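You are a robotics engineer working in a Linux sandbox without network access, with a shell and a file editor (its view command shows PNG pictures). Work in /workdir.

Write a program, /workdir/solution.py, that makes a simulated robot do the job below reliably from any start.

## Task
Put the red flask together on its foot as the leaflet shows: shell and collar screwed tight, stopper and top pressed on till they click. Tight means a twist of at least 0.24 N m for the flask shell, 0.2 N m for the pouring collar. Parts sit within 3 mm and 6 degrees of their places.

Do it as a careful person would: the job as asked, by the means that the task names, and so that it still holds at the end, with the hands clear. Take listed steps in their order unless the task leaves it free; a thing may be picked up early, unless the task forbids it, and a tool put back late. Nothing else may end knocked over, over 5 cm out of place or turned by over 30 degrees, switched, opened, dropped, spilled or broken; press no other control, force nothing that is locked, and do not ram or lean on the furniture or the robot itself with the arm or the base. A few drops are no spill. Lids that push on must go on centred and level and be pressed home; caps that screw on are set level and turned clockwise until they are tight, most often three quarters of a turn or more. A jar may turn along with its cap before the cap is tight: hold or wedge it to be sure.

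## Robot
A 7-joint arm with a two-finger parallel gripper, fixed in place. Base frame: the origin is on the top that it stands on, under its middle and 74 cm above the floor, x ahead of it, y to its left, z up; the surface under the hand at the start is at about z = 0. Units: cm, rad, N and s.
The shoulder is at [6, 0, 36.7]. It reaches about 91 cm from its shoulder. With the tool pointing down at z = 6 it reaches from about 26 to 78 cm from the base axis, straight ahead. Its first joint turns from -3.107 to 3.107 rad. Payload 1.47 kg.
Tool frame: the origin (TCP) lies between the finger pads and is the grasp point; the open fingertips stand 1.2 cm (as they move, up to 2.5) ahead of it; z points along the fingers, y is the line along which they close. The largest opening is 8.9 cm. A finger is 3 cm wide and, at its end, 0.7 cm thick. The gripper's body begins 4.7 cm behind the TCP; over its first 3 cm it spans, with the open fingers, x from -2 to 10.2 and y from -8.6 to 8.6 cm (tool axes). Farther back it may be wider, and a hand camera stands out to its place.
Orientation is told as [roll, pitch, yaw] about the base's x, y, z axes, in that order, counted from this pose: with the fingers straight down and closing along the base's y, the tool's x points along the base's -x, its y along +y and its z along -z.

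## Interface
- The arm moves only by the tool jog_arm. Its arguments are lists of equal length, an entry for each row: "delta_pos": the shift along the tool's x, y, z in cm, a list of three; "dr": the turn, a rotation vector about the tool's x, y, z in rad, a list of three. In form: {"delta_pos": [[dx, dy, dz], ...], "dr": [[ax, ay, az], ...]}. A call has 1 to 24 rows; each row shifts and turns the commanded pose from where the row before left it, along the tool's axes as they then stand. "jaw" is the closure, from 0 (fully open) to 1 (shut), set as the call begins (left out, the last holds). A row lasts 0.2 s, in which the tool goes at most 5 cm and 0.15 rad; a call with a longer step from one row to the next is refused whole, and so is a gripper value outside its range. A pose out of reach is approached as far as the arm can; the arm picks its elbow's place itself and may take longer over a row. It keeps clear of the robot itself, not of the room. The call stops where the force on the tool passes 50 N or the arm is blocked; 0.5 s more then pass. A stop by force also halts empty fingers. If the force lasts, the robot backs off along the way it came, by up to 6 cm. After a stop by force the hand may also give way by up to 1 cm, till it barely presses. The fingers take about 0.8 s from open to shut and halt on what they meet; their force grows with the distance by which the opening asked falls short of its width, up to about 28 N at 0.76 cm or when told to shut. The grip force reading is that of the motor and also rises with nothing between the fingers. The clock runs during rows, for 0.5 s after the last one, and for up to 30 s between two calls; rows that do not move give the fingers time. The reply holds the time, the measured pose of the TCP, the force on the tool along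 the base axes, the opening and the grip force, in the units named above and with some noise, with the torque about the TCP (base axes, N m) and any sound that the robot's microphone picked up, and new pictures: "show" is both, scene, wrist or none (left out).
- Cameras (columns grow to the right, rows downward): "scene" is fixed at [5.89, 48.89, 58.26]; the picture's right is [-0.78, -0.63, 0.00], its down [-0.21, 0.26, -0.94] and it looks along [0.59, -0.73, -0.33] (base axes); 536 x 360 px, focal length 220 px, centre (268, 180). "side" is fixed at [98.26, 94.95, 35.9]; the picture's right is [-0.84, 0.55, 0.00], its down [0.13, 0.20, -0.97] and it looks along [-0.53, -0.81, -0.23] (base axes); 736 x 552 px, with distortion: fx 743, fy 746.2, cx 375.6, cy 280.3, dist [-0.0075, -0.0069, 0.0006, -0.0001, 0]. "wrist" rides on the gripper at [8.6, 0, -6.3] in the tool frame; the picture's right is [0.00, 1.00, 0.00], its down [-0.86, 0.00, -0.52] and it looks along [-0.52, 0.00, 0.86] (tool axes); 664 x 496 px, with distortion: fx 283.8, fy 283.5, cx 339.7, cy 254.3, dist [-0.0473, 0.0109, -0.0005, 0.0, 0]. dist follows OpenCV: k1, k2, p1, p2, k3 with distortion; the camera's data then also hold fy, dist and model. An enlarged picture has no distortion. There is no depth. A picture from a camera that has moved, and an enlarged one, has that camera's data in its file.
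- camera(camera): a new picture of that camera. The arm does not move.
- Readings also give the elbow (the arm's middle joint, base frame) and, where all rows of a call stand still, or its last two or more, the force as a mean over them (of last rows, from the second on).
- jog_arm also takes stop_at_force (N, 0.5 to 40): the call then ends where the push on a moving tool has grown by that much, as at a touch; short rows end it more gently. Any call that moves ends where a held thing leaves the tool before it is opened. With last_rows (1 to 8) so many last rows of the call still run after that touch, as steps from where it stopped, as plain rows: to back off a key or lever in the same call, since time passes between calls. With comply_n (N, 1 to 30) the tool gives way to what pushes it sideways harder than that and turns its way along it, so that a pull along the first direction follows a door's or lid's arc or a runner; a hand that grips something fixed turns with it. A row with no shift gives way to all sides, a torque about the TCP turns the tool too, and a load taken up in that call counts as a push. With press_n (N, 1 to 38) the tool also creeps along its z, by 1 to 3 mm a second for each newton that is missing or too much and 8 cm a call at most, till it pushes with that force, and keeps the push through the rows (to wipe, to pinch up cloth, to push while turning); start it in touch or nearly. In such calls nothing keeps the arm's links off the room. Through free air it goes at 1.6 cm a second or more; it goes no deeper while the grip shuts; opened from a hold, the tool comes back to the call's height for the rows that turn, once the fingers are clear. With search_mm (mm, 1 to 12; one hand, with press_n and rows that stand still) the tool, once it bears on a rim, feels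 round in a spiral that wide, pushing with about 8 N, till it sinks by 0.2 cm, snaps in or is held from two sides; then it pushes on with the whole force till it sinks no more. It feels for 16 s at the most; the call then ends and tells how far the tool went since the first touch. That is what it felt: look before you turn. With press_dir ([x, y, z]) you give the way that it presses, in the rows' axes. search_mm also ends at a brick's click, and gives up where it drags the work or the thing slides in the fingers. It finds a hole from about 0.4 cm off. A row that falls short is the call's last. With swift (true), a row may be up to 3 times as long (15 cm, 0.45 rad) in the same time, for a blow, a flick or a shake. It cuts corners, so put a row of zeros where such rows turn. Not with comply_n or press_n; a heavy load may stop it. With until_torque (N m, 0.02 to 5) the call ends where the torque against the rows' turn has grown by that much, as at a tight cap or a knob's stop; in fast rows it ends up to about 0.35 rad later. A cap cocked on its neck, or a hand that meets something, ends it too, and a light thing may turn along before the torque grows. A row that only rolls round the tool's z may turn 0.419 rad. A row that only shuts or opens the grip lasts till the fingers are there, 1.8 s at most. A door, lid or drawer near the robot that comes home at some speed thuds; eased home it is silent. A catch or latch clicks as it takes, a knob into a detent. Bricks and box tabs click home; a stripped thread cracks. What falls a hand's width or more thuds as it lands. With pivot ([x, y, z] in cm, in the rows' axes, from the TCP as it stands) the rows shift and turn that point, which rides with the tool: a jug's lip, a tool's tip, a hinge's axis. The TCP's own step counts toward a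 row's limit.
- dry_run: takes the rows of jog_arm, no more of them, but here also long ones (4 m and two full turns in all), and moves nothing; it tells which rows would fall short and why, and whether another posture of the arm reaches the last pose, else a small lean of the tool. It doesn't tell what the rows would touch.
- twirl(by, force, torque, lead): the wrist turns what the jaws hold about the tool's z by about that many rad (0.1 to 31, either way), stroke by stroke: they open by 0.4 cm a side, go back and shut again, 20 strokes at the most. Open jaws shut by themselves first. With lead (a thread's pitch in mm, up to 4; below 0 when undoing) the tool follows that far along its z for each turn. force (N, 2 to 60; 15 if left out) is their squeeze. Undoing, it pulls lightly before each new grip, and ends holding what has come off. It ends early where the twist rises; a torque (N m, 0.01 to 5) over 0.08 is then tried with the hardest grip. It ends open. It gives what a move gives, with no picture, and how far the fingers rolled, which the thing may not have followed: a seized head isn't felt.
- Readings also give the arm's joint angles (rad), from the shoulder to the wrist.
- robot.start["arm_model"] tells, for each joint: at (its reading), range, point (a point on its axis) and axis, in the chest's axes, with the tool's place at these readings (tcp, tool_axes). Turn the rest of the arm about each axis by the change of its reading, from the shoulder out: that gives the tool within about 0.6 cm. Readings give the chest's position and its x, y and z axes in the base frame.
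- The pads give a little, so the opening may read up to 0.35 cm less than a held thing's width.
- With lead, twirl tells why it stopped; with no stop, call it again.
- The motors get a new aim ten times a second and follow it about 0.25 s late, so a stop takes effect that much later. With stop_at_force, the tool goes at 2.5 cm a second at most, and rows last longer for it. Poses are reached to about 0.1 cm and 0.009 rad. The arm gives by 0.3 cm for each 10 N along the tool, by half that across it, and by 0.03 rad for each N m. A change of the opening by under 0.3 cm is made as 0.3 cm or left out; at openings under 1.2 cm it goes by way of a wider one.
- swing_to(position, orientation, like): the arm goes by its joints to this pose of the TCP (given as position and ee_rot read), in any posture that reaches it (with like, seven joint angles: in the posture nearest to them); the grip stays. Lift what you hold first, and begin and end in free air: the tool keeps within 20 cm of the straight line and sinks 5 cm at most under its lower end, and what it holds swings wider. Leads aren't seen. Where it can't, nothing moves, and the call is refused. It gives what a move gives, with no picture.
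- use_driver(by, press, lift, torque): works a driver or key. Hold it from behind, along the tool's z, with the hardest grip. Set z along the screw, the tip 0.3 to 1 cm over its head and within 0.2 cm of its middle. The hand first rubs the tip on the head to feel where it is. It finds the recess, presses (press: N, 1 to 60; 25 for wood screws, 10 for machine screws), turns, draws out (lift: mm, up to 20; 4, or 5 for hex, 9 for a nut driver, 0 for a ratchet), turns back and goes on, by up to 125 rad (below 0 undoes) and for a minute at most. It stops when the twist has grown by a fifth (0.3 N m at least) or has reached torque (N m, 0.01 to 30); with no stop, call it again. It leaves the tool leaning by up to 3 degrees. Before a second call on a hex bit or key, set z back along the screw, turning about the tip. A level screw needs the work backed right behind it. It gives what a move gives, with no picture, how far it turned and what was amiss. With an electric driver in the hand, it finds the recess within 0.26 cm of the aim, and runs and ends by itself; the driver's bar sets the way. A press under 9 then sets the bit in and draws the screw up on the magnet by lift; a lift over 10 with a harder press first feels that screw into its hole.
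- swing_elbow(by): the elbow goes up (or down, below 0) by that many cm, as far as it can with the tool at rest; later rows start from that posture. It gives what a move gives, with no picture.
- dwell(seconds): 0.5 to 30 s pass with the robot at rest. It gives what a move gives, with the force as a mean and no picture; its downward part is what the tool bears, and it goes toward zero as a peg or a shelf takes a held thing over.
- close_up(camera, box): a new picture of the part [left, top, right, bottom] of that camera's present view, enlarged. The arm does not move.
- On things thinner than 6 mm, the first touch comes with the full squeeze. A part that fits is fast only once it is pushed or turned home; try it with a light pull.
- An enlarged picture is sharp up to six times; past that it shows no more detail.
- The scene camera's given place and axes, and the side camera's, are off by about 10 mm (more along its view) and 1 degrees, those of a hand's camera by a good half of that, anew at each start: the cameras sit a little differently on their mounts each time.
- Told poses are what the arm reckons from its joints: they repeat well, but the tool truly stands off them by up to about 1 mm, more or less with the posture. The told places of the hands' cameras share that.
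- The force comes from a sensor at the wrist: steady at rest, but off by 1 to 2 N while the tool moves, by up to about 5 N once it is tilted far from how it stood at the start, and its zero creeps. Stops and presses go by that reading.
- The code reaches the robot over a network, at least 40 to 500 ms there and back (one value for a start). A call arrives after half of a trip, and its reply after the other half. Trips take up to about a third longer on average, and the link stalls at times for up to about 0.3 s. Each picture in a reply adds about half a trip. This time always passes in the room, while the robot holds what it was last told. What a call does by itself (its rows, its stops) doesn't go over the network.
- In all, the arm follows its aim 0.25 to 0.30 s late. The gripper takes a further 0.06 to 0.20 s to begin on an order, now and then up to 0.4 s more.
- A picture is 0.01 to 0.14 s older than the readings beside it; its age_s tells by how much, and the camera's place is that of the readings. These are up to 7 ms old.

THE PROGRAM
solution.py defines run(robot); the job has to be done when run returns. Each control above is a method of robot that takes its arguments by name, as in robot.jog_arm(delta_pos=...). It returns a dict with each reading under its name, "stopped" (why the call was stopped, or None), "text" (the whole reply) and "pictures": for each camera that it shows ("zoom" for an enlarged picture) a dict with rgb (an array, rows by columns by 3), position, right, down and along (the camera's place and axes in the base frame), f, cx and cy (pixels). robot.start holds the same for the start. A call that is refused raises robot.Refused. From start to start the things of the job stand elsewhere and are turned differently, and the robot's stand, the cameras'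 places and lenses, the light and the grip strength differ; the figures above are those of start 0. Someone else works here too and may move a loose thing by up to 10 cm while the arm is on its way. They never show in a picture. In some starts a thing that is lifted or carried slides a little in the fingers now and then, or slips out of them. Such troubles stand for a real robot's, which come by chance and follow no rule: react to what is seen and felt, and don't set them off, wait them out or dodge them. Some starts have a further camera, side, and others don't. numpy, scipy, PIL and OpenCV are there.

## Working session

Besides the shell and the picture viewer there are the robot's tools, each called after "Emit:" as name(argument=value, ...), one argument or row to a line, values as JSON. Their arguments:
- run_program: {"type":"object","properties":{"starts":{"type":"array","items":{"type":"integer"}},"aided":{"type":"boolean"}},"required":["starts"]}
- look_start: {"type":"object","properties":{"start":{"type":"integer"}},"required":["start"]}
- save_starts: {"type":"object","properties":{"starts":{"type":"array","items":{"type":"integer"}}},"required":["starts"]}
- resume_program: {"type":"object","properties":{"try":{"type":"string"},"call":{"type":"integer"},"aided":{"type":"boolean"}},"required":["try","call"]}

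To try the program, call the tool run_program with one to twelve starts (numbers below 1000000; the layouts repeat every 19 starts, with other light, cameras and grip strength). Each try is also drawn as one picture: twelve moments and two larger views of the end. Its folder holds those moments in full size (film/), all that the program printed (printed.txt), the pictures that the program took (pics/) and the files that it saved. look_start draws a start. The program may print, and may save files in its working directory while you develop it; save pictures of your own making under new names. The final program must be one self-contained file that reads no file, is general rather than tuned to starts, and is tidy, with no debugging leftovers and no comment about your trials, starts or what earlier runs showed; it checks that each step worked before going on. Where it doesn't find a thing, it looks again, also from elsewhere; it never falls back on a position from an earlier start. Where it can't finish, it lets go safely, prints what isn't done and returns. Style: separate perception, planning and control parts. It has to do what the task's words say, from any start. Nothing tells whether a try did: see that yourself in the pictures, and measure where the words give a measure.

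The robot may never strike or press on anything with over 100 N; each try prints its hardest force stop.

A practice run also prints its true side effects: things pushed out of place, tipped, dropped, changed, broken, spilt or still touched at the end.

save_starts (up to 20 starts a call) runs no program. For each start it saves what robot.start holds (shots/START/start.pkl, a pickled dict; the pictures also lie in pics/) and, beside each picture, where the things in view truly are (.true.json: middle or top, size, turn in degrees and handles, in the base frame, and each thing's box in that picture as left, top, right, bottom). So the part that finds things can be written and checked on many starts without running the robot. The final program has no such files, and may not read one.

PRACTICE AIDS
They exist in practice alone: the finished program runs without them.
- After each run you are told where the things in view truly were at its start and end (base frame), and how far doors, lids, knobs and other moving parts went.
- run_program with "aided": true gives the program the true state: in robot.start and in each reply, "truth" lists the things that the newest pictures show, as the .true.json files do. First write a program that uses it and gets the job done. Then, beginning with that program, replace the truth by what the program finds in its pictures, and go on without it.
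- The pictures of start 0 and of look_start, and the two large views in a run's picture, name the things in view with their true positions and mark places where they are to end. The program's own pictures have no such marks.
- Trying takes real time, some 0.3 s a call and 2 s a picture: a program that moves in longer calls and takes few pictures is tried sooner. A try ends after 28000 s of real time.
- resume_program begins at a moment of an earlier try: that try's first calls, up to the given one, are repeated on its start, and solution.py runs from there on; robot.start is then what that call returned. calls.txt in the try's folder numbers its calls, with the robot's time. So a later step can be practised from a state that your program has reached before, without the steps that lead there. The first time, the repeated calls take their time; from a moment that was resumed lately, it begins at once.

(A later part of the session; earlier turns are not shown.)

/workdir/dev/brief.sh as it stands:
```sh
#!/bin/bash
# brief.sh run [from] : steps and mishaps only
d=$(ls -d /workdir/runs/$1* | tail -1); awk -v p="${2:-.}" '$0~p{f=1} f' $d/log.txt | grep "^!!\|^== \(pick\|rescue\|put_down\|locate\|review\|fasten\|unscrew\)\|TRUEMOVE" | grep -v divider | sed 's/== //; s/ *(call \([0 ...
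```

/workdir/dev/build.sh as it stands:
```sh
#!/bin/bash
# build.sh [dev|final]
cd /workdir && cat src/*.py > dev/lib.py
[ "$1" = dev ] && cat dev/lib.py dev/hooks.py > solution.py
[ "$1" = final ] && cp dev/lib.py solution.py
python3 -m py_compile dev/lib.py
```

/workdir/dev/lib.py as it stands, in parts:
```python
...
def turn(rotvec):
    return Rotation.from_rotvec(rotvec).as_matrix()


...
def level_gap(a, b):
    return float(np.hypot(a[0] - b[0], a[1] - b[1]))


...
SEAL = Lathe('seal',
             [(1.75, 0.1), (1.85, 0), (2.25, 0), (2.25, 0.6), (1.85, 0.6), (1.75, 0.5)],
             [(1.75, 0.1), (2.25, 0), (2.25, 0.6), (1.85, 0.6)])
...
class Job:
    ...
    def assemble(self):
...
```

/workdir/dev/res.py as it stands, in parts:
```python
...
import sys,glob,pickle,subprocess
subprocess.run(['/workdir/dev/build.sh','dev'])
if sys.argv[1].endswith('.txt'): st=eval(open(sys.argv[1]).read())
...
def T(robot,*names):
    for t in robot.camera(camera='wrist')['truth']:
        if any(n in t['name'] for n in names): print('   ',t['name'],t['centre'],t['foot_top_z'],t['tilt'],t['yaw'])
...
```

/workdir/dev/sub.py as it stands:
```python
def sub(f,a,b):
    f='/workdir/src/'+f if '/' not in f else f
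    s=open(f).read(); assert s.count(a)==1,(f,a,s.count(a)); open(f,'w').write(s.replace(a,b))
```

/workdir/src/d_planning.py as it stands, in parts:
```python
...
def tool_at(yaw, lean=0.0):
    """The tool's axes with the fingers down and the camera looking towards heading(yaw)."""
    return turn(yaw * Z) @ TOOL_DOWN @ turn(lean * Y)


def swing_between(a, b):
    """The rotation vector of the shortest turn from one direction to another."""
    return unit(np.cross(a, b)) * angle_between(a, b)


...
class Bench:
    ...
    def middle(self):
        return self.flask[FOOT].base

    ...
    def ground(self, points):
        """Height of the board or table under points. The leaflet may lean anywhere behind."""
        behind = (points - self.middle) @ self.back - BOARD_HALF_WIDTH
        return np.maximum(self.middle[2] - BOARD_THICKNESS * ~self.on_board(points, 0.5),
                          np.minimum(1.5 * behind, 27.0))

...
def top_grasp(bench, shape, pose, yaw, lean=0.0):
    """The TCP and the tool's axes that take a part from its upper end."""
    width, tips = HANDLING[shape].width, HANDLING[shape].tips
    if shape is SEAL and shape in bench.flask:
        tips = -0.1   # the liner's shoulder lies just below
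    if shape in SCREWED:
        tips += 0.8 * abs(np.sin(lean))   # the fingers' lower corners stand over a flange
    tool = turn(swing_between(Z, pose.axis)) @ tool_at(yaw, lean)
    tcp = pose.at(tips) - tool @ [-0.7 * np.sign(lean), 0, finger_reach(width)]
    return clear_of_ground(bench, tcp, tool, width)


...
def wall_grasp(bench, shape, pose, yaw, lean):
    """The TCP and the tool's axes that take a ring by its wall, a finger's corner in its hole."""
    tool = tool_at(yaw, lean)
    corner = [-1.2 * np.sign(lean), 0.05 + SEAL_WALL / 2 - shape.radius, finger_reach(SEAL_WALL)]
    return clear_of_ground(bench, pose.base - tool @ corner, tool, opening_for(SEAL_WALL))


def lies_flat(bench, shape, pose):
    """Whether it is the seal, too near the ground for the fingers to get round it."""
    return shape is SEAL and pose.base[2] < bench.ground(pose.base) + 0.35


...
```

```bash
cd /workdir && for s in 222 219 228; do dev/brief.sh 060_start$s . 1300; done; s=222; n=$(grep -n "^!! .*not seen in the fingers" runs/060_start$s/log.txt | sed -n 3p | cut -d: -f1); sed -n "$((n-36)),$((n+2))p" runs/060_start$s/log.txt | sed 's/ j=.*el=[^ ]*//' | grep -v dwell | cut -c1-165
```

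```text
pick cushion@37;!! EMULATED DROP cushion [49.5  6.4  6. ];!! NOW [49.5,5.9,5.0] 38;!! set_on ('it is not seen in the fingers');locate cushion@61;review@76;rescue cushion@76;put_down@90;pick cushion@98;fasten cushion@120;pick liner@127;fasten liner@171;pick seal@172;!! EMULATED DROP seal [52.7 11.3 19.3];!! NOW [52.8,11.2,3.2] 13;!! set_on ('it is not seen in the fingers');locate seal@203;review@213;pick seal@215;!! pick ('it is not seen in the fingers');locate seal@236;review@246;pick seal@248;!! pick ('it is not seen in the fingers');locate seal@265;review@275;pick seal@277;!! pick ('it is not seen in the fingers');locate seal@300;review@311;pick seal@313;!! pick ('it is not seen in the fingers');locate seal@330;review@340;pick seal@342;!! pick ('it is not seen in the fingers');locate seal@359;review@369;pick seal@371;!! pick ('it is not seen in the fingers');locate seal@387;review@397;pick seal@399;!! pick ('it is not seen in the fingers');locate seal@416;review@427;pick seal@429;!! set_on ('it is not seen in the fingers');locate seal@450;review@460;rescue seal@462;!! rescue ('it is not seen in the fingers');locate seal@492;review@502;rescue seal@504;fasten seal@540;pick shell@558;!! EMULATED DROP shell [41.3 -8.   4.3];!! NOW [41.5,-7.9,9.8] 0;!! set_on ('it slipped out of the

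pick cushion@39;fasten cushion@59;pick liner@67;fasten liner@87;pick seal@89;!! EMULATED DROP seal [53.5 17.  19.1];!! NOW [55.7,22.3,3.2] 167;!! set_on ('it is not seen in the fingers');locate seal@115;review@125;pick seal@127;!! pick ('it is not seen in the fingers');locate seal@147;review@157;pick seal@159;!! pick ('it is not seen in the fingers');locate seal@189;review@199;pick seal@201;!! pick ('it is not seen in the fingers');locate seal@219;review@230;pick seal@232;!! pick ('it is not seen in the fingers');locate seal@263;review@273;pick seal@275;fasten seal@310;   TRUEMOVE glass liner [52.9,15.6,10.3] [52.6,15.2,10.2] 0 during neck seal;fasten seal@331;   TRUEMOVE glass liner [52.8,15.1,10.4] [52.4,15.6,10.2] 0 during neck seal;fasten seal@359;pick shell@381;!! EMULATED DROP shell [47.7  7.4 18.5];!! NOW [42.3,-2.7,6.1] 90;!! set_on ('it slipped out of the fingers');locate shell@401;review@458;rescue shell@462;put_down@476;pick shell@485;fasten shell@507;pick collar@530;fasten collar@555;pick stopper@576;fasten stopper@597;pick top@614;fasten top@633;

pick cushion@38;!! pick ('it slipped');put_down@51;locate cushion@56;review@67;pick cushion@67;fasten cushion@86;pick liner@93;fasten liner@113;pick seal@115;!! EMULATED DROP seal [53.  25.4 19.3];!! NOW [52.9,25.3,3.2] 13;!! set_on ('it is not seen in the fingers');locate seal@141;review@151;pick seal@153;!! pick ('it is not seen in the fingers');locate seal@172;review@182;pick seal@184;!! pick ('it is not seen in the fingers');locate seal@208;review@218;pick seal@220;!! pick ('it is not seen in the fingers');locate seal@238;review@249;pick seal@251;!! pick ('it is not seen in the fingers');locate seal@268;review@278;pick seal@280;!! pick ('it is not seen in the fingers');locate seal@297;review@307;pick seal@309;!!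 set_on ('it is not seen in the fingers');locate seal@330;review@340;pick seal@342;fasten seal@376;pick shell@393;fasten shell@415;pick collar@438;!! pick ('it is no longer where it was');locate collar@445;pick collar@453;fasten collar@472;pick stopper@495;fasten stopper@515;pick top@531;!! EMULATED DROP top [60.6 26.3  4.3];!! NOW [60.6,26.1,4.8] 0;!! set_on ('it slipped out of the fingers');put_down@551;locate top@557;review@568;pick top@568;fasten top@588;

207 jog_a n=8 t=318.5 p=[57.47,16.06,32.4] e=[-0.006,0.0,-0.791] F=[0.1,-0.2,0.3] Tz=0.01 w=8.87 g=0.0
209 jog_a n=4 t=320.9 p=[47.5,6.31,32.39] e=[-0.002,-0.002,-0.789] F=[0.1,-0.1,0.3] Tz=0.01 w=8.87 g=0.1
== likely_places seal    (call 210)
   PLACES [(52.7, 11.2, 2.4, 0.0, 0.0, 1.0), (60.7, 24.2, 2.4, 0.0, 0.0, 1.0), (53.5, -0.6, 3.4, 0.0, 0.0, 1.0), (41.5, -8.6, 3.4, 0.0, 0.0, 1.0), (48.7, -2.8, 2.4, 
211 jog_a n=5 t=328.2 p=[52.68,11.23,22.93] e=[-0.002,-0.002,-0.791] F=[0.1,-0.1,0.0] Tz=0.01 w=8.87 g=0.0
   FIT@212 seal 0.73 ev 74 base [52.69, 11.21, 2.98] axis [0.12, 0.188, 0.975] moved [-0.04, 0.0, -0.53] err [-0.08, 0.06, 0.07] tilt 13
   FIT@213 seal 0.73 ev 74 base [52.73, 11.22, 2.99] axis [0.114, 0.192, 0.975] moved [-0.02, 0.04, -0.01] err [-0.03, 0.07, 0.08] tilt 13
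== review (call 213)
== find_on_flask liner (call 213)
214 jog_a n=3 t=331.3 p=[49.08,4.86,21.92] e=[-0.002,-0.002,-0.791] F=[0.1,0.0,0.1] Tz=0.0 w=8.87 g=0.1
   FIT@215 liner 0.55 ev 58 base [48.92, 4.69, 3.46] axis [-0.0, 0.0, 1.0] moved [0.06, -0.16, -0.01] err [-0.08, -0.01, 0.11] tilt 0
== pick seal (call 215)
216 jog_a jaw=0.27 n=1 t=333.2 p=[49.07,4.85,21.91] e=[-0.002,-0.002,-0.791] F=[0.0,-0.1,0.1] Tz=0.0 w=6.48 g=0.1
217 jog_a n=12 t=336.3 p=[53.36,12.22,22.95] e=[-0.037,-0.22,-1.968] F=[0.1,-0.1,0.2] Tz=-0.01 w=6.48 g=0.0
   GLANCE@218 shell 0.47 scale 6.8 err [-0.0, -0.16, -0.01] tilt 0
   GLANCE@218 top 0.67 scale 15.8 err [-0.11, 0.11, 0.03] tilt 0
   GLANCE@218 collar 0.46 scale 7.9 err [-0.18, -0.2, -0.07] tilt 0
   GLANCE@218 seal 0.66 scale 11.8 err [-0.05, 0.07, 0.1] tilt 13
219 jog_a n=4 t=339.1 p=[53.28,12.27,8.53] e=[-0.038,-0.22,-1.965] F=[0.0,0.2,0.3] Tz=-0.01 w=6.48 g=0.0
   FIT@220 seal 0.70 ev 65 base [52.75, 11.23, 2.95] axis [0.111, 0.19, 0.975] moved [0.05, 0.05, 0.01] err [-0.02, 0.09, 0.04] tilt 13
221 jog_a n=1 t=340.7 p=[53.31,12.31,8.55] e=[-0.028,-0.216,-1.967] F=[0.1,-0.1,0.2] Tz=-0.01 w=6.48 g=0.1
222 jog_a n=1 t=341.5 p=[53.3,12.18,8.4] e=[-0.026,-0.225,-1.958] F=[0.0,0.1,0.2] Tz=-0.02 w=6.48 g=0.2
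223 jog_a stop_at_force=4 n=7 t=343.5 p=[52.89,11.52,5.08] e=[-0.026,-0.225,-1.958] F=[-0.1,0.1,0.3] Tz=0.0 w=6.48 g=0.0
   FIT@224 seal 0.70 ev 63 base [52.74, 11.21, 2.95] axis [0.111, 0.192, 0.975] moved [-0.02, 0.0, 0.0] err [-0.02, 0.07, 0.04] tilt 13
226 jog_a jaw=0.51 n=1 t=346.5 p=[52.89,11.54,5.12] e=[-0.03,-0.225,-1.958] F=[0.2,0.1,1.1] Tz=0.0 w=4.45 g=0.9
227 jog_a jaw=0.44 n=1 t=347.6 p=[52.89,11.54,5.11] e=[-0.03,-0.225,-1.958] F=[0.0,0.1,0.2] Tz=0.0 w=5.0 g=0.1
228 jog_a jaw=0.51 n=1 t=348.6 p=[52.9,11.54,5.12] e=[-0.03,-0.225,-1.958] F=[0.1,0.0,0.4] Tz=-0.01 w=4.45 g=0.3
229 jog_a jaw=0.44 n=1 t=349.6 p=[52.89,11.54,5.11] e=[-0.03,-0.225,-1.958] F=[0.0,0.0,0.2] Tz=-0.01 w=4.96 g=0.1
230 jog_a jaw=0.51 n=1 t=350.7 p=[52.91,11.54,5.13] e=[-0.03,-0.225,-1.958] F=[0.3,-0.1,0.6] Tz=0.0 w=4.41 g=0.3
232 jog_a n=7 t=353.9 p=[52.93,11.51,6.94] e=[-0.03,-0.225,-1.958] F=[0.0,-0.2,0.1] Tz=-0.02 w=4.35 g=0.0
   FIT@233 seal 0.29 ev -25 base [52.94, 11.83, 4.07] axis [0.116, 0.228, 0.967] moved [0.81, -0.09, 0.53] err [0.27, 0.6, 1.16] tilt 13
   FIT@233 seal 0.27 ev -29 base [52.9, 11.72, 3.99] axis [0.127, 0.255, 0.958] moved [0.83, -0.08, 0.62] err [0.24, 0.5, 1.08] tilt 13
   FIT@233 seal 0.28 ev -28 base [52.78, 11.36, 3.58] axis [0.064, -0.008, 0.998] moved [0.32, -0.04, 1.14] err [0.1, 0.06, 0.68] tilt 13
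   FIT@233 seal 0.70 ev 60 base [52.74, 11.45, 3.07] axis [0.104, 0.176, 0.979] moved [0.61, -0.1, 0.8] err [0.07, 0.2, 0.17] tilt 13
!! pick Mishap('it is not seen in the fingers')
== let_go (call 233)
234 jog_a jaw=0.57 n=1 t=356.1 p=[52.97,11.54,6.97] e=[-0.03,-0.225,-1.958] F=[-0.1,-0.1,0.0] Tz=0.0 w=3.84 g=0.1
```

```bash
cd /workdir && f=runs/060_start222/log.txt; a=$(grep -n "rescue seal (call 462" $f | cut -d: -f1); sed -n "$a,$((a+34))p" $f | sed 's/ j=.*el=[^ ]*//' | grep -v "dwell\|GLANCE" | cut -c1-165; echo ...; a=$(grep -n "rescue seal (call 504" $f | cut -d: -f1); sed -n "$a,$((a+55))p" $f | sed 's/ j=.*el=[^ ]*//' | grep -v "dwell\|GLANCE" | cut -c1-165
```

```text
== rescue seal (call 462)
463 jog_a jaw=0.27 n=1 t=708.0 p=[49.13,4.7,21.98] e=[0.001,0.0,-0.785] F=[0.0,0.3,-0.2] Tz=-0.01 w=6.48 g=0.1
464 jog_a n=14 t=711.5 p=[52.08,12.02,22.98] e=[0.084,-0.543,-1.995] F=[0.0,0.3,-0.3] Tz=-0.02 w=6.48 g=0.0
466 jog_a n=4 t=714.4 p=[52.13,12.0,8.26] e=[0.084,-0.543,-1.997] F=[-0.4,0.3,-0.7] Tz=0.0 w=6.48 g=0.1
   FIT@467 seal 0.73 ev 69 base [51.55, 9.91, 3.07] axis [0.035, 0.273, 0.961] moved [0.1, 0.02, 0.01] err [-0.04, 0.09, 0.06] tilt 16
468 jog_a n=1 t=716.5 p=[52.14,11.99,8.29] e=[0.084,-0.541,-1.997] F=[-0.1,0.3,-0.6] Tz=-0.01 w=6.48 g=0.1
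469 jog_a n=1 t=717.4 p=[52.03,12.13,8.26] e=[0.084,-0.541,-1.997] F=[-0.1,0.4,-0.4] Tz=-0.01 w=6.48 g=0.2
470 jog_a stop_at_force=4 n=7 t=719.4 p=[51.6,10.39,5.29] e=[0.084,-0.543,-1.997] F=[0.0,0.3,-0.4] Tz=-0.02 w=6.48 g=0.1
   FIT@471 seal 0.70 ev 63 base [51.53, 9.89, 3.07] axis [0.036, 0.274, 0.961] moved [-0.03, -0.01, 0.02] err [-0.06, 0.07, 0.06] tilt 16
473 jog_a jaw=0.51 n=1 t=722.2 p=[51.61,10.48,5.4] e=[0.08,-0.539,-1.995] F=[-0.5,1.9,2.3] Tz=-0.05 w=4.45 g=2.0
474 jog_a jaw=0.44 n=1 t=723.3 p=[51.64,10.35,5.37] e=[0.08,-0.54,-1.997] F=[1.0,0.6,1.5] Tz=-0.03 w=4.96 g=0.0
475 jog_a jaw=0.51 n=1 t=724.3 p=[51.47,10.45,5.38] e=[0.077,-0.539,-1.993] F=[-1.3,1.2,1.4] Tz=-0.03 w=4.41 g=2.0
477 jog_a n=1 t=726.3 p=[51.52,10.4,5.4] e=[0.075,-0.539,-1.993] F=[-1.5,0.4,2.9] Tz=-0.01 w=4.45 g=1.4
479 jog_a n=1 t=728.2 p=[51.52,10.4,5.4] e=[0.077,-0.54,-1.995] F=[-1.4,0.4,2.8] Tz=-0.02 w=4.45 g=1.8
481 jog_a n=1 t=730.2 p=[51.5,10.4,5.41] e=[0.078,-0.539,-1.997] F=[0.0,0.3,2.2] Tz=-0.02 w=4.41 g=1.8
483 jog_a n=1 t=732.1 p=[51.51,10.4,5.41] e=[0.079,-0.539,-1.995] F=[-0.4,0.3,2.5] Tz=-0.02 w=4.41 g=1.9
485 jog_a n=1 t=734.1 p=[51.51,10.4,5.41] e=[0.079,-0.539,-1.995] F=[-0.5,0.2,2.5] Tz=-0.03 w=4.41 g=1.2
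487 jog_a n=1 t=736.0 p=[51.49,10.41,5.41] e=[0.08,-0.539,-1.996] F=[0.5,0.1,2.4] Tz=-0.02 w=4.41 g=0.8
488 jog_a n=7 t=738.1 p=[51.34,10.42,7.09] e=[0.082,-0.543,-1.997] F=[-0.2,-0.7,-0.6] Tz=-0.02 w=4.35 g=0.0
   FIT@489 seal 0.28 ev -26 base [51.45, 10.21, 3.87] axis [0.011, 0.321, 0.947] moved [0.74, -0.12, 0.59] err [0.15, 0.51, 0.85] tilt 17
   FIT@489 seal 0.25 ev -35 base [51.29, 9.8, 3.68] axis [0.045, 0.368, 0.929] moved [0.59, -0.12, 0.84] err [0.01, 0.11, 0.66] tilt 17
   FIT@489 seal 0.29 ev -22 base [51.59, 10.64, 5.17] axis [-0.077, 0.098, 0.992] moved [0.33, -0.06, -0.61] err [0.27, 0.87, 2.17] tilt 17
   FIT@489 seal 0.73 ev 69 base [51.33, 9.85, 3.11] axis [0.019, 0.281, 0.96] moved [0.8, -0.15, 0.62] err [0.03, 0.14, 0.1] tilt 17
!! rescue Mishap('it is not seen in the fingers')
...
== rescue seal (call 504)
505 jog_a jaw=0.27 n=1 t=764.1 p=[49.01,4.75,21.89] e=[-0.002,-0.002,-0.787] F=[0.1,0.1,-0.4] Tz=-0.01 w=6.44 g=0.0
506 jog_a n=14 t=767.7 p=[51.65,12.06,22.98] e=[0.103,-0.548,-2.009] F=[-0.2,0.2,-0.5] Tz=-0.01 w=6.44 g=0.0
508 jog_a n=4 t=771.3 p=[51.65,12.07,8.22] e=[0.101,-0.548,-2.007] F=[-0.5,0.0,-0.6] Tz=0.0 w=6.44 g=0.1
   FIT@509 seal 0.73 ev 71 base [51.31, 9.75, 3.12] axis [0.021, 0.285, 0.958] moved [0.03, 0.03, -0.01] err [0.02, 0.04, 0.11] tilt 17
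510 jog_a n=1 t=773.4 p=[51.72,12.03,8.2] e=[0.101,-0.548,-2.007] F=[-0.1,0.0,-0.4] Tz=-0.02 w=6.44 g=0.0
511 jog_a stop_at_force=4 n=7 t=775.5 p=[51.25,10.22,5.28] e=[0.101,-0.548,-2.007] F=[-0.1,0.1,-0.4] Tz=-0.01 w=6.44 g=0.0
   FIT@512 seal 0.70 ev 64 base [51.31, 9.76, 3.09] axis [0.022, 0.286, 0.958] moved [0.02, -0.01, 0.03] err [0.01, 0.05, 0.08] tilt 17
513 jog_a n=1 t=776.8 p=[51.39,10.35,5.32] e=[0.101,-0.548,-2.007] F=[-0.2,0.2,-0.3] Tz=-0.01 w=6.44 g=0.0
515 jog_a jaw=0.51 n=1 t=779.1 p=[51.37,10.47,5.42] e=[0.098,-0.546,-2.004] F=[-1.9,1.6,2.5] Tz=-0.02 w=4.41 g=1.2
516 jog_a jaw=0.45 n=1 t=780.2 p=[51.5,10.36,5.38] e=[0.105,-0.548,-2.007] F=[-0.4,0.3,3.4] Tz=0.02 w=4.92 g=0.5
517 jog_a jaw=0.51 n=1 t=781.2 p=[51.33,10.47,5.43] e=[0.098,-0.546,-2.004] F=[-2.3,2.2,3.4] Tz=-0.04 w=4.35 g=1.0
519 jog_a n=1 t=783.2 p=[51.32,10.47,5.43] e=[0.1,-0.546,-2.004] F=[-1.8,1.2,4.7] Tz=-0.03 w=4.35 g=1.1
521 jog_a n=1 t=785.1 p=[51.32,10.47,5.43] e=[0.1,-0.546,-2.004] F=[-1.8,1.1,4.8] Tz=-0.02 w=4.35 g=1.3
523 jog_a n=1 t=787.1 p=[51.31,10.47,5.44] e=[0.103,-0.544,-2.005] F=[-0.2,0.9,4.0] Tz=-0.02 w=4.35 g=1.7
525 jog_a n=1 t=789.1 p=[51.32,10.47,5.44] e=[0.101,-0.546,-2.005] F=[-1.5,1.2,4.4] Tz=-0.02 w=4.35 g=1.5
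527 jog_a n=1 t=791.0 p=[51.31,10.47,5.44] e=[0.103,-0.545,-2.007] F=[-0.2,1.0,3.9] Tz=-0.03 w=4.35 g=1.1
529 jog_a n=7 t=794.2 p=[51.18,10.4,7.03] e=[0.105,-0.546,-2.008] F=[-0.3,0.0,-0.5] Tz=-0.01 w=4.35 g=0.1
   FIT@530 seal 0.66 ev 47 base [51.16, 9.86, 4.57] axis [0.006, 0.29, 0.957] moved [0.19, -0.09, 0.01] err [-0.04, 0.15, 0.06] tilt 17
== set_on seal (call 531)
532 jog_a n=24 t=800.3 p=[49.37,5.46,21.27] e=[-0.035,-0.286,-0.965] F=[-0.4,0.2,-0.4] Tz=-0.02 w=4.35 g=1.0
533 jog_a n=4 t=801.8 p=[48.97,4.54,21.0] e=[-0.019,-0.274,-0.782] F=[-0.1,0.0,-0.2] Tz=-0.02 w=4.35 g=0.8
   FIT@534 seal 0.59 ev 34 base [48.76, 4.65, 18.48] axis [0.002, -0.0, 1.0] moved [0.05, 0.01, -0.01] err [-0.14, 0.05, 0.08] tilt 0
535 jog_a n=1 t=803.0 p=[48.96,4.59,19.96] e=[-0.019,-0.274,-0.782] F=[0.0,0.2,-0.3] Tz=-0.02 w=4.35 g=0.9
536 jog_a n=1 t=803.9 p=[49.05,4.48,19.97] e=[-0.019,-0.274,-0.782] F=[-0.1,0.5,-0.3] Tz=-0.03 w=4.35 g=1.0
537 jog_a stop_at_force=2 n=6 t=805.7 p=[49.08,4.53,18.53] e=[-0.019,-0.274,-0.782] F=[-0.2,0.2,-0.4] Tz=-0.02 w=4.35 g=0.5
538 jog_a jaw=0.41 n=1 t=806.8 p=[49.07,4.54,18.54] e=[-0.016,-0.278,-0.782] F=[-0.3,0.2,-0.3] Tz=-0.02 w=5.24 g=0.1
539 jog_a n=4 t=808.3 p=[48.82,4.65,20.39] e=[0.002,0.002,-0.786] F=[0.3,0.0,0.2] Tz=-0.02 w=5.24 g=0.0
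   FIT@540 seal 0.73 ev 47 base [48.87, 4.61, 15.66] axis [0.002, -0.002, 1.0] moved [-0.02, -0.03, 0.35] err [-0.03, 0.01, 0.06] tilt 0
== fasten seal  (call 540)
541 jog_a jaw=0.57 n=1 t=809.9 p=[48.77,4.62,20.36] e=[0.0,0.002,-0.787] F=[-0.1,0.2,-0.4] Tz=-0.02 w=3.84 g=0.0
542 jog_a n=1 t=810.8 p=[48.88,4.72,20.33] e=[0.0,0.002,-0.786] F=[-0.1,0.1,-0.4] Tz=-0.02 w=3.84 g=0.0
544 jog_a stop_at_force=2 n=10 t=814.2 p=[48.87,4.7,18.62] e=[0.0,0.002,-0.787] F=[-0.1,-0.2,0.7] Tz=-0.02 w=3.84 g=0.1 TOUCH
545 jog_a n=1 t=815.1 p=[48.91,4.7,18.6] e=[0.0,0.0,-0.787] F=[-0.4,-0.2,3.3] Tz=-0.02 w=3.84 g=0.5
546 jog_a n=1 t=815.9 p=[48.98,4.62,18.6] e=[0.003,-0.002,-0.787] F=[-0.7,0.0,6.8] Tz=-0.02 w=3.88 g=0.5
547 jog_a n=1 t=817.4 p=[49.02,4.61,18.57] e=[0.007,-0.005,-0.787] F=[-1.4,-0.1,10.7] Tz=-0.01 w=3.88 g=2.1
548 jog_a n=1 t=818.2 p=[48.94,4.71,18.54] e=[0.009,-0.008,-0.787] F=[-0.8,-0.8,12.2] Tz=-0.01 w=3.91 g=2.6
549 jog_a n=1 t=819.1 p=[48.99,4.69,18.53] e=[0.012,-0.008,-0.787] F=[-1.1,-0.3,15.5] Tz=-0.01 w=3.91 g=3.3
550 jog_a n=1 t=819.9 p=[49.01,4.7,18.51] e=[0.019,-0.01,-0.787] F=[-0.8,0.2,17.9] Tz=-0.01 w=3.95 g=3.3
551 jog_a n=1 t=820.8 p=[49.01,4.66,18.49] e=[0.023,-0.012,-0.785] F=[-0.7,0.8,20.6] Tz=-0.01 w=4.01 g=4.6
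552 jog_a n=1 t=822.1 p=[49.04,4.64,18.49] e=[0.023,-0.013,-0.784] F=[-0.9,0.9,24.1] Tz=-0.02 w=3.95 g=6.3
553 jog_a n=1 t=823.0 p=[49.05,4.65,18.48] e=[0.026,-0.014,-0.784] F=[-1.2,0.3,27.5] Tz=-0.01 w=4.01 g=6.5
554 jog_a n=5 t=824.7 p=[48.85,4.74,18.63] e=[0.005,-0.003,-0.785] F=[0.5,0.2,2.3] Tz=-0.01 w=3.76 g=0.6 stopped in row 5: the held thing left the tool; the commande
555 jog_a n=1 t=825.5 p=[48.95,4.61,18.64] e=[0.007,-0.003,-0.784] F=[0.1,0.4,1.9] Tz=-0.01 w=3.76 g=0.5
```

```bash
cd /workdir && cat > /tmp/ed.py <<'E'
import sys; sys.path.insert(0,'/workdir/dev')
from sub import sub
P='src/d_planning.py'
sub(P,'''def lies_flat(bench, shape, pose):
    """Whether it is the seal, too near the ground for the fingers to get round it."""
    return shape is SEAL and pose.base[2] < bench.ground(pose.base) + 0.35
''','''def off_peg(bench, shape, pose):
    """Whether it is the seal, lying on the ground, where the fingers can't get round it."""
    return (shape is SEAL and shape in bench.loose
            and (level_gap(pose.base, bench.peg) > 1.0 or pose.base[2] < bench.middle[2] + 0.6))
''')
s=open(P).read().replace('lies_flat(','off_peg('); open(P,'w').write(s)
sub(P,'''    tool = tool_at(yaw, lean)
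    corner =''','''    tool = turn(swing_between(Z, pose.axis)) @ tool_at(yaw, lean)
    corner =''')
E
python3 /tmp/ed.py; cat > /tmp/exp.py <<'E'
def experiment(job,robot):
    T(robot,'seal'); job.to_do=[SEAL]; job.STEPS_FOR_A_PART=6
    job.assemble(); T(robot,'seal','liner','cushion')
E
python3 dev/res.py 060_start222 215 /tmp/exp.py
```

```text
(no output)
```

Emit:
resume_program(
  try="060_start222",
  call=215,
  aided=true,
)

```text
start 222: the program ran to its end; ended at 402 s after 50 calls; force stops 0; side effects: none; picture: runs/061_start222/film.png
truly, at the start (base frame, cm): rubber cushion middle [54.0, 18.2, 3.3], turned -135.0 degrees; glass liner middle [44.4, -8.4, 9.3], turned -135.0 degrees; neck seal middle [60.7, 24.2, 3.7], turned -135.0 degrees; flask shell middle [36.6, -16.1, 9.8], turned -135.0 degrees; pouring collar middle [35.6, 0.5, 3.7], turned -135.0 degrees; flask stopper middle [29.2, -5.9, 4.2], turned -135.0 degrees; flask top middle [63.9, 13.9, 4.8], turned -135.0 degrees
truly, at the end (base frame, cm): rubber cushion middle [49.0, 4.8, 3.8], turned -72.0 degrees; glass liner middle [49.0, 4.7, 10.2], turned -51.0 degrees; neck seal middle [49.0, 4.8, 15.9], turned 136.0 degrees; flask shell middle [36.6, -16.1, 9.8], turned -135.0 degrees; pouring collar middle [35.6, 0.5, 3.7], turned -135.0 degrees; flask stopper middle [29.2, -5.9, 4.2], turned -135.0 degrees; flask top middle [63.9, 13.9, 4.8], turned -135.0 degrees; flask foot middle [49.1, 4.7, 3.5], turned -135.0 degrees; flask board middle [49.0, 4.7, 1.8], turned -135.0 degrees; flask leaflet middle [87.3, 6.8, 13.3], turned -135.0 degrees
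    neck seal [52.8, 11.2, 3.2] [2.3, 4.1] 13 -135.0
    rubber cushion [49.0, 4.8, 3.8] [2.9, 4.7] 0 -72.0
    glass liner [49.0, 4.7, 10.2] [3.4, 17.1] 0 -51.0
    neck seal [49.0, 4.8, 15.9] [15.6, 16.2] 0 136.0
```

```bash
cd /workdir && cut -c1-200 runs/061*/log.txt | sed 's/ j=.*el=[^ ]*//' | grep -v "dwell\|GLANCE" | head -28; python3 dev/res.py 060_start222 504 /tmp/exp.py
```

```text
== rescue seal (call 1)
2 jog_a jaw=0.72 n=1 t=334.5 p=[49.09,4.83,21.92] e=[-0.002,-0.002,-0.791] F=[0.0,0.0,0.1] Tz=0.0 w=2.53 g=0.2
3 jog_a n=24 t=340.2 p=[51.38,10.47,23.04] e=[0.394,-0.175,2.813] F=[-0.2,-0.2,0.1] Tz=-0.01 w=2.53 g=0.0
4 jog_a n=18 t=344.4 p=[53.1,14.82,23.07] e=[-0.063,0.77,0.75] F=[0.3,-0.1,0.3] Tz=-0.05 w=2.53 g=0.0
6 jog_a n=4 t=347.4 p=[53.14,14.77,7.68] e=[-0.066,0.766,0.749] F=[-0.1,-0.1,0.2] Tz=-0.01 w=2.53 g=0.0
   FIT@7 seal 0.71 ev 61 base [52.77, 11.22, 2.94] axis [0.118, 0.19, 0.975] moved [-0.07, -0.05, -0.02] err [0.0, 0.08, 0.03] tilt 13
8 jog_a n=1 t=349.5 p=[53.15,14.89,7.54] e=[-0.064,0.766,0.749] F=[-0.1,0.0,0.0] Tz=0.0 w=2.53 g=0.0
9 jog_a n=1 t=350.4 p=[53.27,14.88,7.65] e=[-0.082,0.768,0.736] F=[-0.3,-0.1,0.0] Tz=0.0 w=2.53 g=0.2
10 jog_a stop_at_force=4 n=6 t=352.2 p=[51.89,13.24,5.45] e=[-0.082,0.768,0.736] F=[0.0,-0.1,-0.1] Tz=-0.03 w=2.53 g=0.1
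   FIT@11 seal 0.71 ev 47 base [52.79, 11.24, 2.94] axis [0.12, 0.191, 0.974] moved [-0.02, -0.0, -0.02] err [0.02, 0.1, 0.04] tilt 13
12 jog_a jaw=0.97 n=1 t=353.8 p=[51.86,13.24,5.5] e=[-0.082,0.768,0.736] F=[-0.1,-0.2,0.0] Tz=-0.02 w=0.51 g=9.1
13 jog_a n=7 t=355.9 p=[51.87,13.23,7.29] e=[-0.082,0.768,0.736] F=[-0.2,0.0,-0.1] Tz=-0.01 w=0.51 g=8.5
   FIT@14 seal 0.69 ev 29 base [52.85, 11.2, 4.73] axis [0.112, 0.204, 0.973] moved [-0.01, -0.06, -0.01] err [-0.02, 0.06, 0.02] tilt 13
== set_on seal (call 15)
16 jog_a n=24 t=361.9 p=[51.44,11.66,20.24] e=[0.573,0.19,1.927] F=[0.1,0.0,-0.1] Tz=-0.02 w=0.55 g=8.8
17 jog_a n=24 t=367.3 p=[51.1,9.61,21.48] e=[0.072,-0.44,-3.115] F=[0.2,0.1,0.0] Tz=0.01 w=0.55 g=8.5
18 jog_a n=24 t=372.8 p=[50.44,6.4,21.58] e=[-0.153,0.491,-1.05] F=[0.6,-0.1,0.0] Tz=0.04 w=0.55 g=8.8
19 jog_a n=4 t=374.2 p=[50.36,6.04,21.42] e=[0.005,0.536,-0.785] F=[0.7,-0.2,-0.1] Tz=0.04 w=0.55 g=9.2
   FIT@20 seal 0.73 ev 36 base [48.84, 4.71, 18.6] axis [0.004, 0.01, 1.0] moved [-0.01, -0.06, 0.03] err [-0.06, 0.01, -0.0] tilt 1
21 jog_a n=1 t=375.4 p=[50.4,6.04,20.48] e=[0.014,0.541,-0.782] F=[0.7,-0.3,-0.2] Tz=0.04 w=0.55 g=8.9
22 jog_a stop_at_force=2 n=8 t=376.8 p=[50.45,6.06,20.0] e=[0.014,0.539,-0.782] F=[0.7,-0.3,0.8] Tz=0.04 w=0.55 g=8.8 TOUCH
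23 jog_a jaw=0.84 n=1 t=378.0 p=[50.41,6.08,20.12] e=[0.014,0.539,-0.782] F=[1.2,0.1,2.5] Tz=0.04 w=1.48 g=0.0
24 jog_a n=6 t=379.8 p=[48.84,4.74,21.55] e=[0.0,-0.005,-0.789] F=[0.3,0.0,0.1] Tz=0.0 w=1.48 g=0.1
   FIT@25 seal 0.68 ev 40 base [48.94, 4.7, 16.74] axis [-0.002, 0.132, 0.991] moved [-0.03, -0.03, 0.42] err [-0.06, 0.04, 0.14] tilt 8
== fasten seal  (call 25)
26 jog_a jaw=0.57 n=1 t=381.4 p=[48.85,4.76,21.55] e=[0.0,-0.005,-0.789] F=[0.4,0.0,0.1] Tz=0.0 w=3.8 g=0.0
27 jog_a n=1 t=382.3 p=[48.95,4.6,21.52] e=[0.0,-0.004,-0.789] F=[0.2,0.1,0.1] Tz=0.0 w=3.8 g=0.0
29 jog_a stop_at_force=2 n=13 t=385.7 p=[48.98,4.66,19.68] e=[-0.002,-0.002,-0.785] F=[0.3,0.1,0.8] Tz=0.0 w=3.8 g=0.0 TOUCH
```

Emit:
resume_program(
  try="060_start222",
  call=504,
  aided=true,
)

```text
start 222: the program ran to its end; ended at 907 s after 100 calls; force stops 0; side effects: none; picture: runs/062_start222/film.png
truly, at the start (base frame, cm): rubber cushion middle [54.0, 18.2, 3.3], turned -135.0 degrees; glass liner middle [44.4, -8.4, 9.3], turned -135.0 degrees; neck seal middle [60.7, 24.2, 3.7], turned -135.0 degrees; flask shell middle [36.6, -16.1, 9.8], turned -135.0 degrees; pouring collar middle [35.6, 0.5, 3.7], turned -135.0 degrees; flask stopper middle [29.2, -5.9, 4.2], turned -135.0 degrees; flask top middle [63.9, 13.9, 4.8], turned -135.0 degrees
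truly, at the end (base frame, cm): rubber cushion middle [49.0, 4.7, 3.8], turned -71.0 degrees; glass liner middle [49.0, 4.6, 10.2], turned -51.0 degrees; neck seal middle [49.0, 4.6, 15.9], turned 152.0 degrees; flask shell middle [36.6, -16.1, 9.8], turned -135.0 degrees; pouring collar middle [35.6, 0.5, 3.7], turned -135.0 degrees; flask stopper middle [29.2, -5.9, 4.2], turned -135.0 degrees; flask top middle [63.9, 13.9, 4.8], turned -135.0 degrees; flask foot middle [49.0, 4.7, 3.5], turned -135.0 degrees; flask board middle [49.0, 4.7, 1.8], turned -135.0 degrees; flask leaflet middle [87.3, 6.8, 13.3], turned -135.0 degrees
    neck seal [51.3, 9.8, 3.3] [2.3, 4.4] 17 -103.0
The seal: it is not seen in the fingers; looking again.
    rubber cushion [49.0, 4.7, 3.8] [2.9, 4.7] 0 -71.0
    glass liner [49.0, 4.6, 10.2] [3.4, 17.1] 0 -51.0
    neck seal [49.0, 4.6, 15.9] [15.6, 16.2] 0 152.0
```

```bash
cd /workdir && cut -c1-200 runs/062*/log.txt | sed 's/ j=.*el=[^ ]*//' | grep -v "dwell\|GLANCE" | head -28
```

```text
== rescue seal (call 1)
2 jog_a jaw=0.72 n=1 t=765.1 p=[49.02,4.75,21.88] e=[-0.002,-0.002,-0.787] F=[0.1,0.0,-0.4] Tz=-0.01 w=2.53 g=0.2
3 jog_a n=24 t=770.6 p=[49.75,10.0,23.05] e=[0.483,-0.038,2.925] F=[-0.2,0.0,-0.5] Tz=-0.02 w=2.53 g=0.0
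4 jog_a n=16 t=774.6 p=[50.26,13.63,22.98] e=[-0.133,0.817,1.091] F=[-0.6,0.2,-0.4] Tz=0.02 w=2.53 g=0.0
6 jog_a n=4 t=776.9 p=[50.34,13.67,7.52] e=[-0.133,0.819,1.091] F=[0.0,0.0,-0.3] Tz=-0.02 w=2.53 g=0.0
   FIT@7 seal 0.70 ev 59 base [51.28, 9.77, 3.09] axis [0.026, 0.285, 0.958] moved [-0.05, 0.01, 0.0] err [-0.01, 0.05, 0.08] tilt 17
8 jog_a n=1 t=778.2 p=[50.29,13.64,7.54] e=[-0.119,0.819,1.103] F=[-0.2,0.2,-0.5] Tz=-0.01 w=2.53 g=0.0
9 jog_a n=1 t=779.1 p=[50.3,13.67,7.39] e=[-0.136,0.825,1.089] F=[-0.2,0.2,-0.3] Tz=0.0 w=2.53 g=0.2
10 jog_a stop_at_force=4 n=6 t=780.9 p=[49.63,11.5,5.44] e=[-0.134,0.825,1.089] F=[-0.2,0.2,-0.5] Tz=-0.01 w=2.53 g=0.1
   FIT@11 seal 0.72 ev 47 base [51.29, 9.77, 3.06] axis [0.03, 0.285, 0.958] moved [-0.03, -0.01, 0.01] err [0.0, 0.05, 0.05] tilt 17
12 jog_a jaw=0.97 n=1 t=782.6 p=[49.64,11.51,5.47] e=[-0.136,0.825,1.089] F=[-0.1,-0.4,0.0] Tz=-0.03 w=0.47 g=9.0
13 jog_a n=7 t=784.6 p=[49.61,11.55,7.23] e=[-0.135,0.825,1.091] F=[-0.3,0.1,-0.8] Tz=-0.02 w=0.47 g=8.3
   FIT@14 seal 0.71 ev 31 base [51.27, 9.86, 4.79] axis [0.023, 0.294, 0.955] moved [-0.06, 0.02, -0.01] err [-0.03, 0.05, -0.03] tilt 17
== set_on seal (call 15)
16 swing by=20 t=786.7 p=[49.63,11.55,7.23] e=[-0.136,0.825,1.091] F=[-0.2,-0.1,-0.7] Tz=-0.02 w=0.44 g=8.9 out of reach, approached as far as the arm c
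17 jog_a n=24 t=792.2 p=[49.83,10.34,22.54] e=[0.533,0.309,2.189] F=[-0.2,0.1,-0.6] Tz=-0.02 w=0.44 g=8.4
18 jog_a n=24 t=797.7 p=[50.1,8.29,22.07] e=[-0.087,-0.332,-2.571] F=[-0.1,0.0,-0.6] Tz=-0.03 w=0.44 g=8.8
19 jog_a n=24 t=803.1 p=[50.39,6.27,21.47] e=[-0.152,0.475,-1.033] F=[0.4,-0.1,-0.8] Tz=0.01 w=0.44 g=8.6
20 jog_a n=4 t=804.6 p=[50.38,5.98,21.32] e=[0.002,0.545,-0.78] F=[0.3,-0.1,-0.8] Tz=0.01 w=0.44 g=8.3
   FIT@21 seal 0.74 ev 33 base [48.85, 4.68, 18.45] axis [-0.014, -0.019, 1.0] moved [-0.04, -0.08, 0.06] err [-0.06, -0.03, 0.05] tilt 3
22 jog_a n=1 t=805.7 p=[50.48,6.08,20.31] e=[-0.026,0.537,-0.794] F=[0.4,-0.1,-0.8] Tz=0.0 w=0.44 g=9.0
23 jog_a stop_at_force=2 n=7 t=807.0 p=[50.5,6.07,19.97] e=[-0.024,0.538,-0.794] F=[0.2,0.0,0.0] Tz=0.01 w=0.44 g=8.3 TOUCH
24 jog_a jaw=0.85 n=1 t=808.1 p=[50.57,6.08,20.06] e=[-0.024,0.538,-0.794] F=[0.8,0.3,1.8] Tz=0.01 w=1.27 g=0.0
25 jog_a n=6 t=809.9 p=[48.92,4.75,21.57] e=[-0.002,-0.005,-0.786] F=[0.1,0.5,-0.6] Tz=-0.02 w=1.27 g=0.0
   FIT@26 seal 0.32 ev -13 base [48.85, 4.93, 16.68] axis [0.131, 0.14, 0.981] moved [0.22, 0.1, 0.46] err [-0.11, 0.27, 0.28] tilt 20
   FIT@26 seal 0.34 ev -8 base [48.9, 4.69, 15.74] axis [-0.169, 0.031, 0.985] moved [0.02, 0.04, -0.09] err [-0.15, -0.0, -0.66] tilt 20
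   FIT@26 seal 0.25 ev -22 base [49.05, 5.01, 17.67] axis [-0.084, -0.298, 0.951] moved [0.07, 0.23, -0.52] err [0.03, 0.22, 1.26] tilt 20
   FIT@26 seal 0.29 ev -16 base [48.79, 4.7, 16.4] axis [0.296, -0.01, 0.955] moved [0.02, -0.09, 0.75] err [-0.12, -0.01, -0.01] tilt 20
```

```bash
cd /workdir && cut -c1-200 runs/062*/log.txt | sed 's/ j=.*el=[^ ]*//' | grep -v "dwell\|GLANCE" | sed -n '29,$p' | grep -v "jog_a n=1 " | cut -c1-160 | head -90
```

```text
   FIT@26 seal 0.73 ev 44 base [48.82, 4.64, 16.47] axis [0.227, 0.257, 0.939] moved [0.02, -0.06, 0.69] err [-0.12, 0.01, 0.05] tilt 20
== pick seal (call 26)
27 jog_a jaw=0.27 n=1 t=812.6 p=[48.88,4.76,21.54] e=[-0.004,-0.005,-0.784] F=[0.1,0.0,-0.5] Tz=-0.02 w=6.52 g=0.0
28 jog_a n=24 t=818.2 p=[49.93,5.98,22.98] e=[0.294,-0.101,2.756] F=[-0.5,0.1,-0.4] Tz=0.0 w=6.52 g=0.0
29 jog_a n=3 t=819.4 p=[50.1,6.19,22.97] e=[0.351,0.007,2.419] F=[-0.3,0.2,-0.3] Tz=0.0 w=6.52 g=0.0
   FIT@32 seal 0.73 ev 65 base [48.89, 4.64, 16.46] axis [0.223, 0.26, 0.94] moved [0.05, -0.05, -0.01] err [-0.04, 0.02, 0.04] tilt 20
35 jog_a stop_at_force=4 n=7 t=825.8 p=[49.38,5.27,18.52] e=[0.351,0.005,2.414] F=[-0.2,0.0,-0.2] Tz=-0.01 w=6.52 g=0.1
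   FIT@36 seal 0.63 ev 43 base [48.9, 4.67, 16.47] axis [0.224, 0.259, 0.94] moved [-0.01, -0.02, -0.02] err [-0.04, 0.05, 0.06] tilt 20
38 jog_a jaw=0.51 n=1 t=828.7 p=[49.38,5.27,18.52] e=[0.351,0.007,2.414] F=[-0.1,0.1,0.2] Tz=-0.01 w=4.41 g=2.4
39 jog_a jaw=0.44 n=1 t=829.7 p=[49.37,5.27,18.51] e=[0.351,0.007,2.414] F=[-0.3,0.0,-0.3] Tz=-0.01 w=4.88 g=0.0
40 jog_a jaw=0.51 n=1 t=830.8 p=[49.38,5.27,18.52] e=[0.351,0.007,2.414] F=[-0.1,0.0,-0.1] Tz=-0.01 w=4.41 g=0.2
41 jog_a jaw=0.44 n=1 t=831.8 p=[49.37,5.27,18.51] e=[0.351,0.007,2.414] F=[-0.3,0.0,-0.2] Tz=-0.01 w=4.92 g=0.2
42 jog_a jaw=0.51 n=1 t=832.8 p=[49.38,5.27,18.51] e=[0.349,0.007,2.414] F=[-0.2,0.0,-0.1] Tz=-0.01 w=4.41 g=2.5
43 jog_a jaw=0.44 n=1 t=834.1 p=[49.38,5.27,18.51] e=[0.349,0.007,2.414] F=[-0.3,-0.1,-0.3] Tz=-0.01 w=5.0 g=0.0
44 jog_a jaw=0.51 n=1 t=835.1 p=[49.38,5.27,18.51] e=[0.349,0.007,2.414] F=[-0.2,0.0,-0.1] Tz=-0.01 w=4.41 g=0.5
45 jog_a jaw=0.44 n=1 t=836.2 p=[49.38,5.27,18.5] e=[0.349,0.007,2.414] F=[-0.3,-0.1,-0.3] Tz=-0.02 w=4.92 g=0.1
46 jog_a jaw=0.51 n=1 t=837.2 p=[49.38,5.27,18.51] e=[0.349,0.007,2.414] F=[-0.2,0.1,0.0] Tz=-0.01 w=4.41 g=2.0
47 jog_a jaw=0.44 n=1 t=838.2 p=[49.38,5.27,18.5] e=[0.349,0.007,2.414] F=[-0.2,0.0,-0.2] Tz=-0.01 w=5.0 g=0.2
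48 jog_a jaw=0.51 n=1 t=839.3 p=[49.38,5.27,18.5] e=[0.349,0.007,2.414] F=[-0.1,-0.1,0.0] Tz=-0.02 w=4.41 g=0.7
49 jog_a jaw=0.44 n=1 t=840.3 p=[49.38,5.27,18.49] e=[0.349,0.007,2.414] F=[-0.2,-0.1,-0.2] Tz=-0.01 w=4.92 g=0.2
50 jog_a jaw=0.51 n=1 t=841.4 p=[49.38,5.27,18.5] e=[0.349,0.007,2.414] F=[-0.1,0.1,0.1] Tz=-0.01 w=4.41 g=2.6
52 jog_a n=7 t=844.5 p=[49.32,5.26,20.39] e=[0.349,0.007,2.414] F=[-0.2,0.1,0.4] Tz=-0.01 w=4.31 g=0.1
   FIT@53 seal 0.21 ev -42 base [49.0, 4.12, 17.43] axis [0.189, 0.322, 0.928] moved [0.48, -0.05, 0.98] err [0.26, -0.28, 0.81] tilt 5
   FIT@53 seal 0.22 ev -41 base [49.04, 4.16, 17.5] axis [0.28, 0.108, 0.954] moved [0.6, -0.07, 0.9] err [0.33, -0.31, 0.89] tilt 5
   FIT@53 seal 0.21 ev -42 base [49.12, 4.05, 17.51] axis [0.079, 0.319, 0.944] moved [0.5, -0.04, 0.92] err [0.34, -0.36, 0.89] tilt 5
   FIT@53 seal 0.25 ev -31 base [49.0, 4.03, 16.92] axis [0.267, 0.202, 0.942] moved [0.53, -0.15, 0.69] err [0.28, -0.41, 0.3] tilt 5
   FIT@53 seal 0.24 ev -32 base [48.82, 4.06, 16.75] axis [0.3, 0.182, 0.937] moved [0.49, -0.12, 0.88] err [0.11, -0.38, 0.13] tilt 5
   FIT@53 seal 0.23 ev -34 base [48.86, 4.08, 16.88] axis [0.115, 0.277, 0.954] moved [0.28, -0.12, 0.76] err [0.09, -0.34, 0.26] tilt 5
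!! pick Mishap('it is not seen in the fingers')
== let_go (call 53)
54 jog_a jaw=0.57 n=1 t=847.4 p=[49.36,5.26,20.38] e=[0.349,0.007,2.414] F=[-0.2,0.2,0.2] Tz=-0.01 w=3.8 g=0.1
55 jog_a jaw=0.4 n=1 t=848.6 p=[49.36,5.26,20.37] e=[0.349,0.007,2.414] F=[-0.3,0.1,-0.3] Tz=-0.01 w=5.32 g=0.1
56 jog_a n=2 t=849.7 p=[49.31,5.26,24.36] e=[0.347,0.007,2.414] F=[-0.3,0.0,-0.4] Tz=-0.01 w=5.32 g=0.1
== locate seal (call 56)
57 jog_a jaw=0.0 n=1 t=851.1 p=[49.33,5.26,24.35] e=[0.349,0.007,2.414] F=[-0.3,0.0,-0.4] Tz=-0.02 w=8.87 g=0.1
58 jog_a n=24 t=856.6 p=[38.5,-2.96,24.28] e=[-0.025,-0.009,-1.021] F=[0.0,0.2,-0.4] Tz=-0.02 w=8.87 g=0.0
59 jog_a n=4 t=858.1 p=[37.53,-3.66,32.35] e=[0.002,-0.003,-0.787] F=[-0.4,0.2,-0.7] Tz=-0.01 w=8.87 g=0.1
61 jog_a n=8 t=860.6 p=[57.51,16.08,32.37] e=[0.0,0.0,-0.789] F=[-0.2,-0.1,-0.2] Tz=-0.01 w=8.87 g=0.0
63 jog_a n=4 t=862.2 p=[47.37,6.17,32.4] e=[0.005,-0.002,-0.787] F=[-0.3,0.0,-0.6] Tz=-0.02 w=8.87 g=0.1
== likely_places seal    (call 64)
   PLACES [(60.7, 24.2, 2.4, 0.0, 0.0, 1.0), (53.7, -0.6, 3.4, 0.0, 0.0, 1.0), (29.1, -19.8, 2.4, 0.0, 0.0, 1.0), (59.9, 5.6, 3.4, 0.0, 0.0, 1.0)]
65 jog_a n=9 t=869.9 p=[60.64,24.23,22.9] e=[-0.002,-0.002,-0.789] F=[0.1,0.0,-0.2] Tz=-0.01 w=8.87 g=0.1
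   FIT@66 seal 0.28 ev -29 base [61.12, 23.59, 0.85] axis [0.074, 0.035, 0.997] moved [-0.77, -0.13, 1.6] err [12.34, 19.1, -15.75] tilt 5
67 jog_a n=7 t=872.5 p=[53.6,-0.49,22.94] e=[0.003,0.0,-0.787] F=[0.0,0.2,-0.3] Tz=-0.01 w=8.87 g=0.0
   FIT@68 seal 0.10 ev -38 base [51.98, 0.93, 3.26] axis [-0.079, 0.081, 0.994] moved [2.25, -0.13, 0.19] err [3.16, -3.54, -13.35] tilt 5
69 jog_a n=8 t=876.0 p=[29.04,-19.67,22.99] e=[0.0,-0.002,-1.183] F=[0.0,0.3,-0.2] Tz=-0.01 w=8.87 g=0.1
   FIT@70 seal 0.11 ev -69 base [28.18, -19.86, 2.38] axis [0.112, 0.093, 0.989] moved [0.25, -0.85, 0.06] err [-20.59, -24.33, -14.22] tilt 5
71 jog_a n=10 t=879.9 p=[59.75,5.65,23.02] e=[0.004,-0.002,-0.787] F=[0.0,0.2,-0.2] Tz=-0.02 w=8.87 g=0.0
   FIT@72 seal 0.09 ev -72 base [61.3, 5.12, 3.67] axis [0.066, 0.131, 0.989] moved [-1.37, 0.66, -0.22] err [12.52, 0.66, -12.93] tilt 5
== find_on_flask seal (call 72)
73 jog_a n=4 t=882.7 p=[48.82,4.72,22.61] e=[0.004,-0.002,-0.787] F=[-0.1,0.1,-0.2] Tz=-0.01 w=8.87 g=0.2
   FIT@74 seal 0.67 ev 50 base [48.79, 4.55, 16.68] axis [0.034, -0.078, 0.996] moved [-0.01, -0.13, -1.03] err [-0.0, 0.02, 0.08] tilt 5
== fasten seal  (call 74)
75 jog_a jaw=0.57 n=1 t=884.5 p=[48.83,4.81,22.6] e=[0.003,-0.002,-0.785] F=[-0.1,0.0,-0.3] Tz=-0.01 w=3.76 g=0.0
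78 jog_a stop_at_force=2 n=17 t=889.6 p=[48.93,4.63,19.63] e=[0.004,-0.002,-0.787] F=[-0.1,0.1,-0.4] Tz=-0.01 w=3.76 g=0.1 TOUCH
93 jog_a n=5 t=903.0 p=[48.91,4.64,18.7] e=[-0.003,0.0,-0.787] F=[0.2,0.1,-0.1] Tz=-0.01 w=3.76 g=0.3 stopped in row 5: the held thing left the tool; th
95 jog_a n=3 t=905.2 p=[48.85,4.63,20.09] e=[-0.003,-0.002,-0.787] F=[-0.4,-0.1,-0.3] Tz=-0.01 w=3.76 g=0.2
   -> fasten True
== check_seat seal (call 95)
   FIT@97 seal 0.72 ev 48 base [48.92, 4.59, 15.68] axis [0.002, -0.003, 1.0] moved [-0.07, -0.01, -0.03] err [-0.08, -0.01, 0.08] tilt 0
   -> check_seat True
cpu 14.366196815
```

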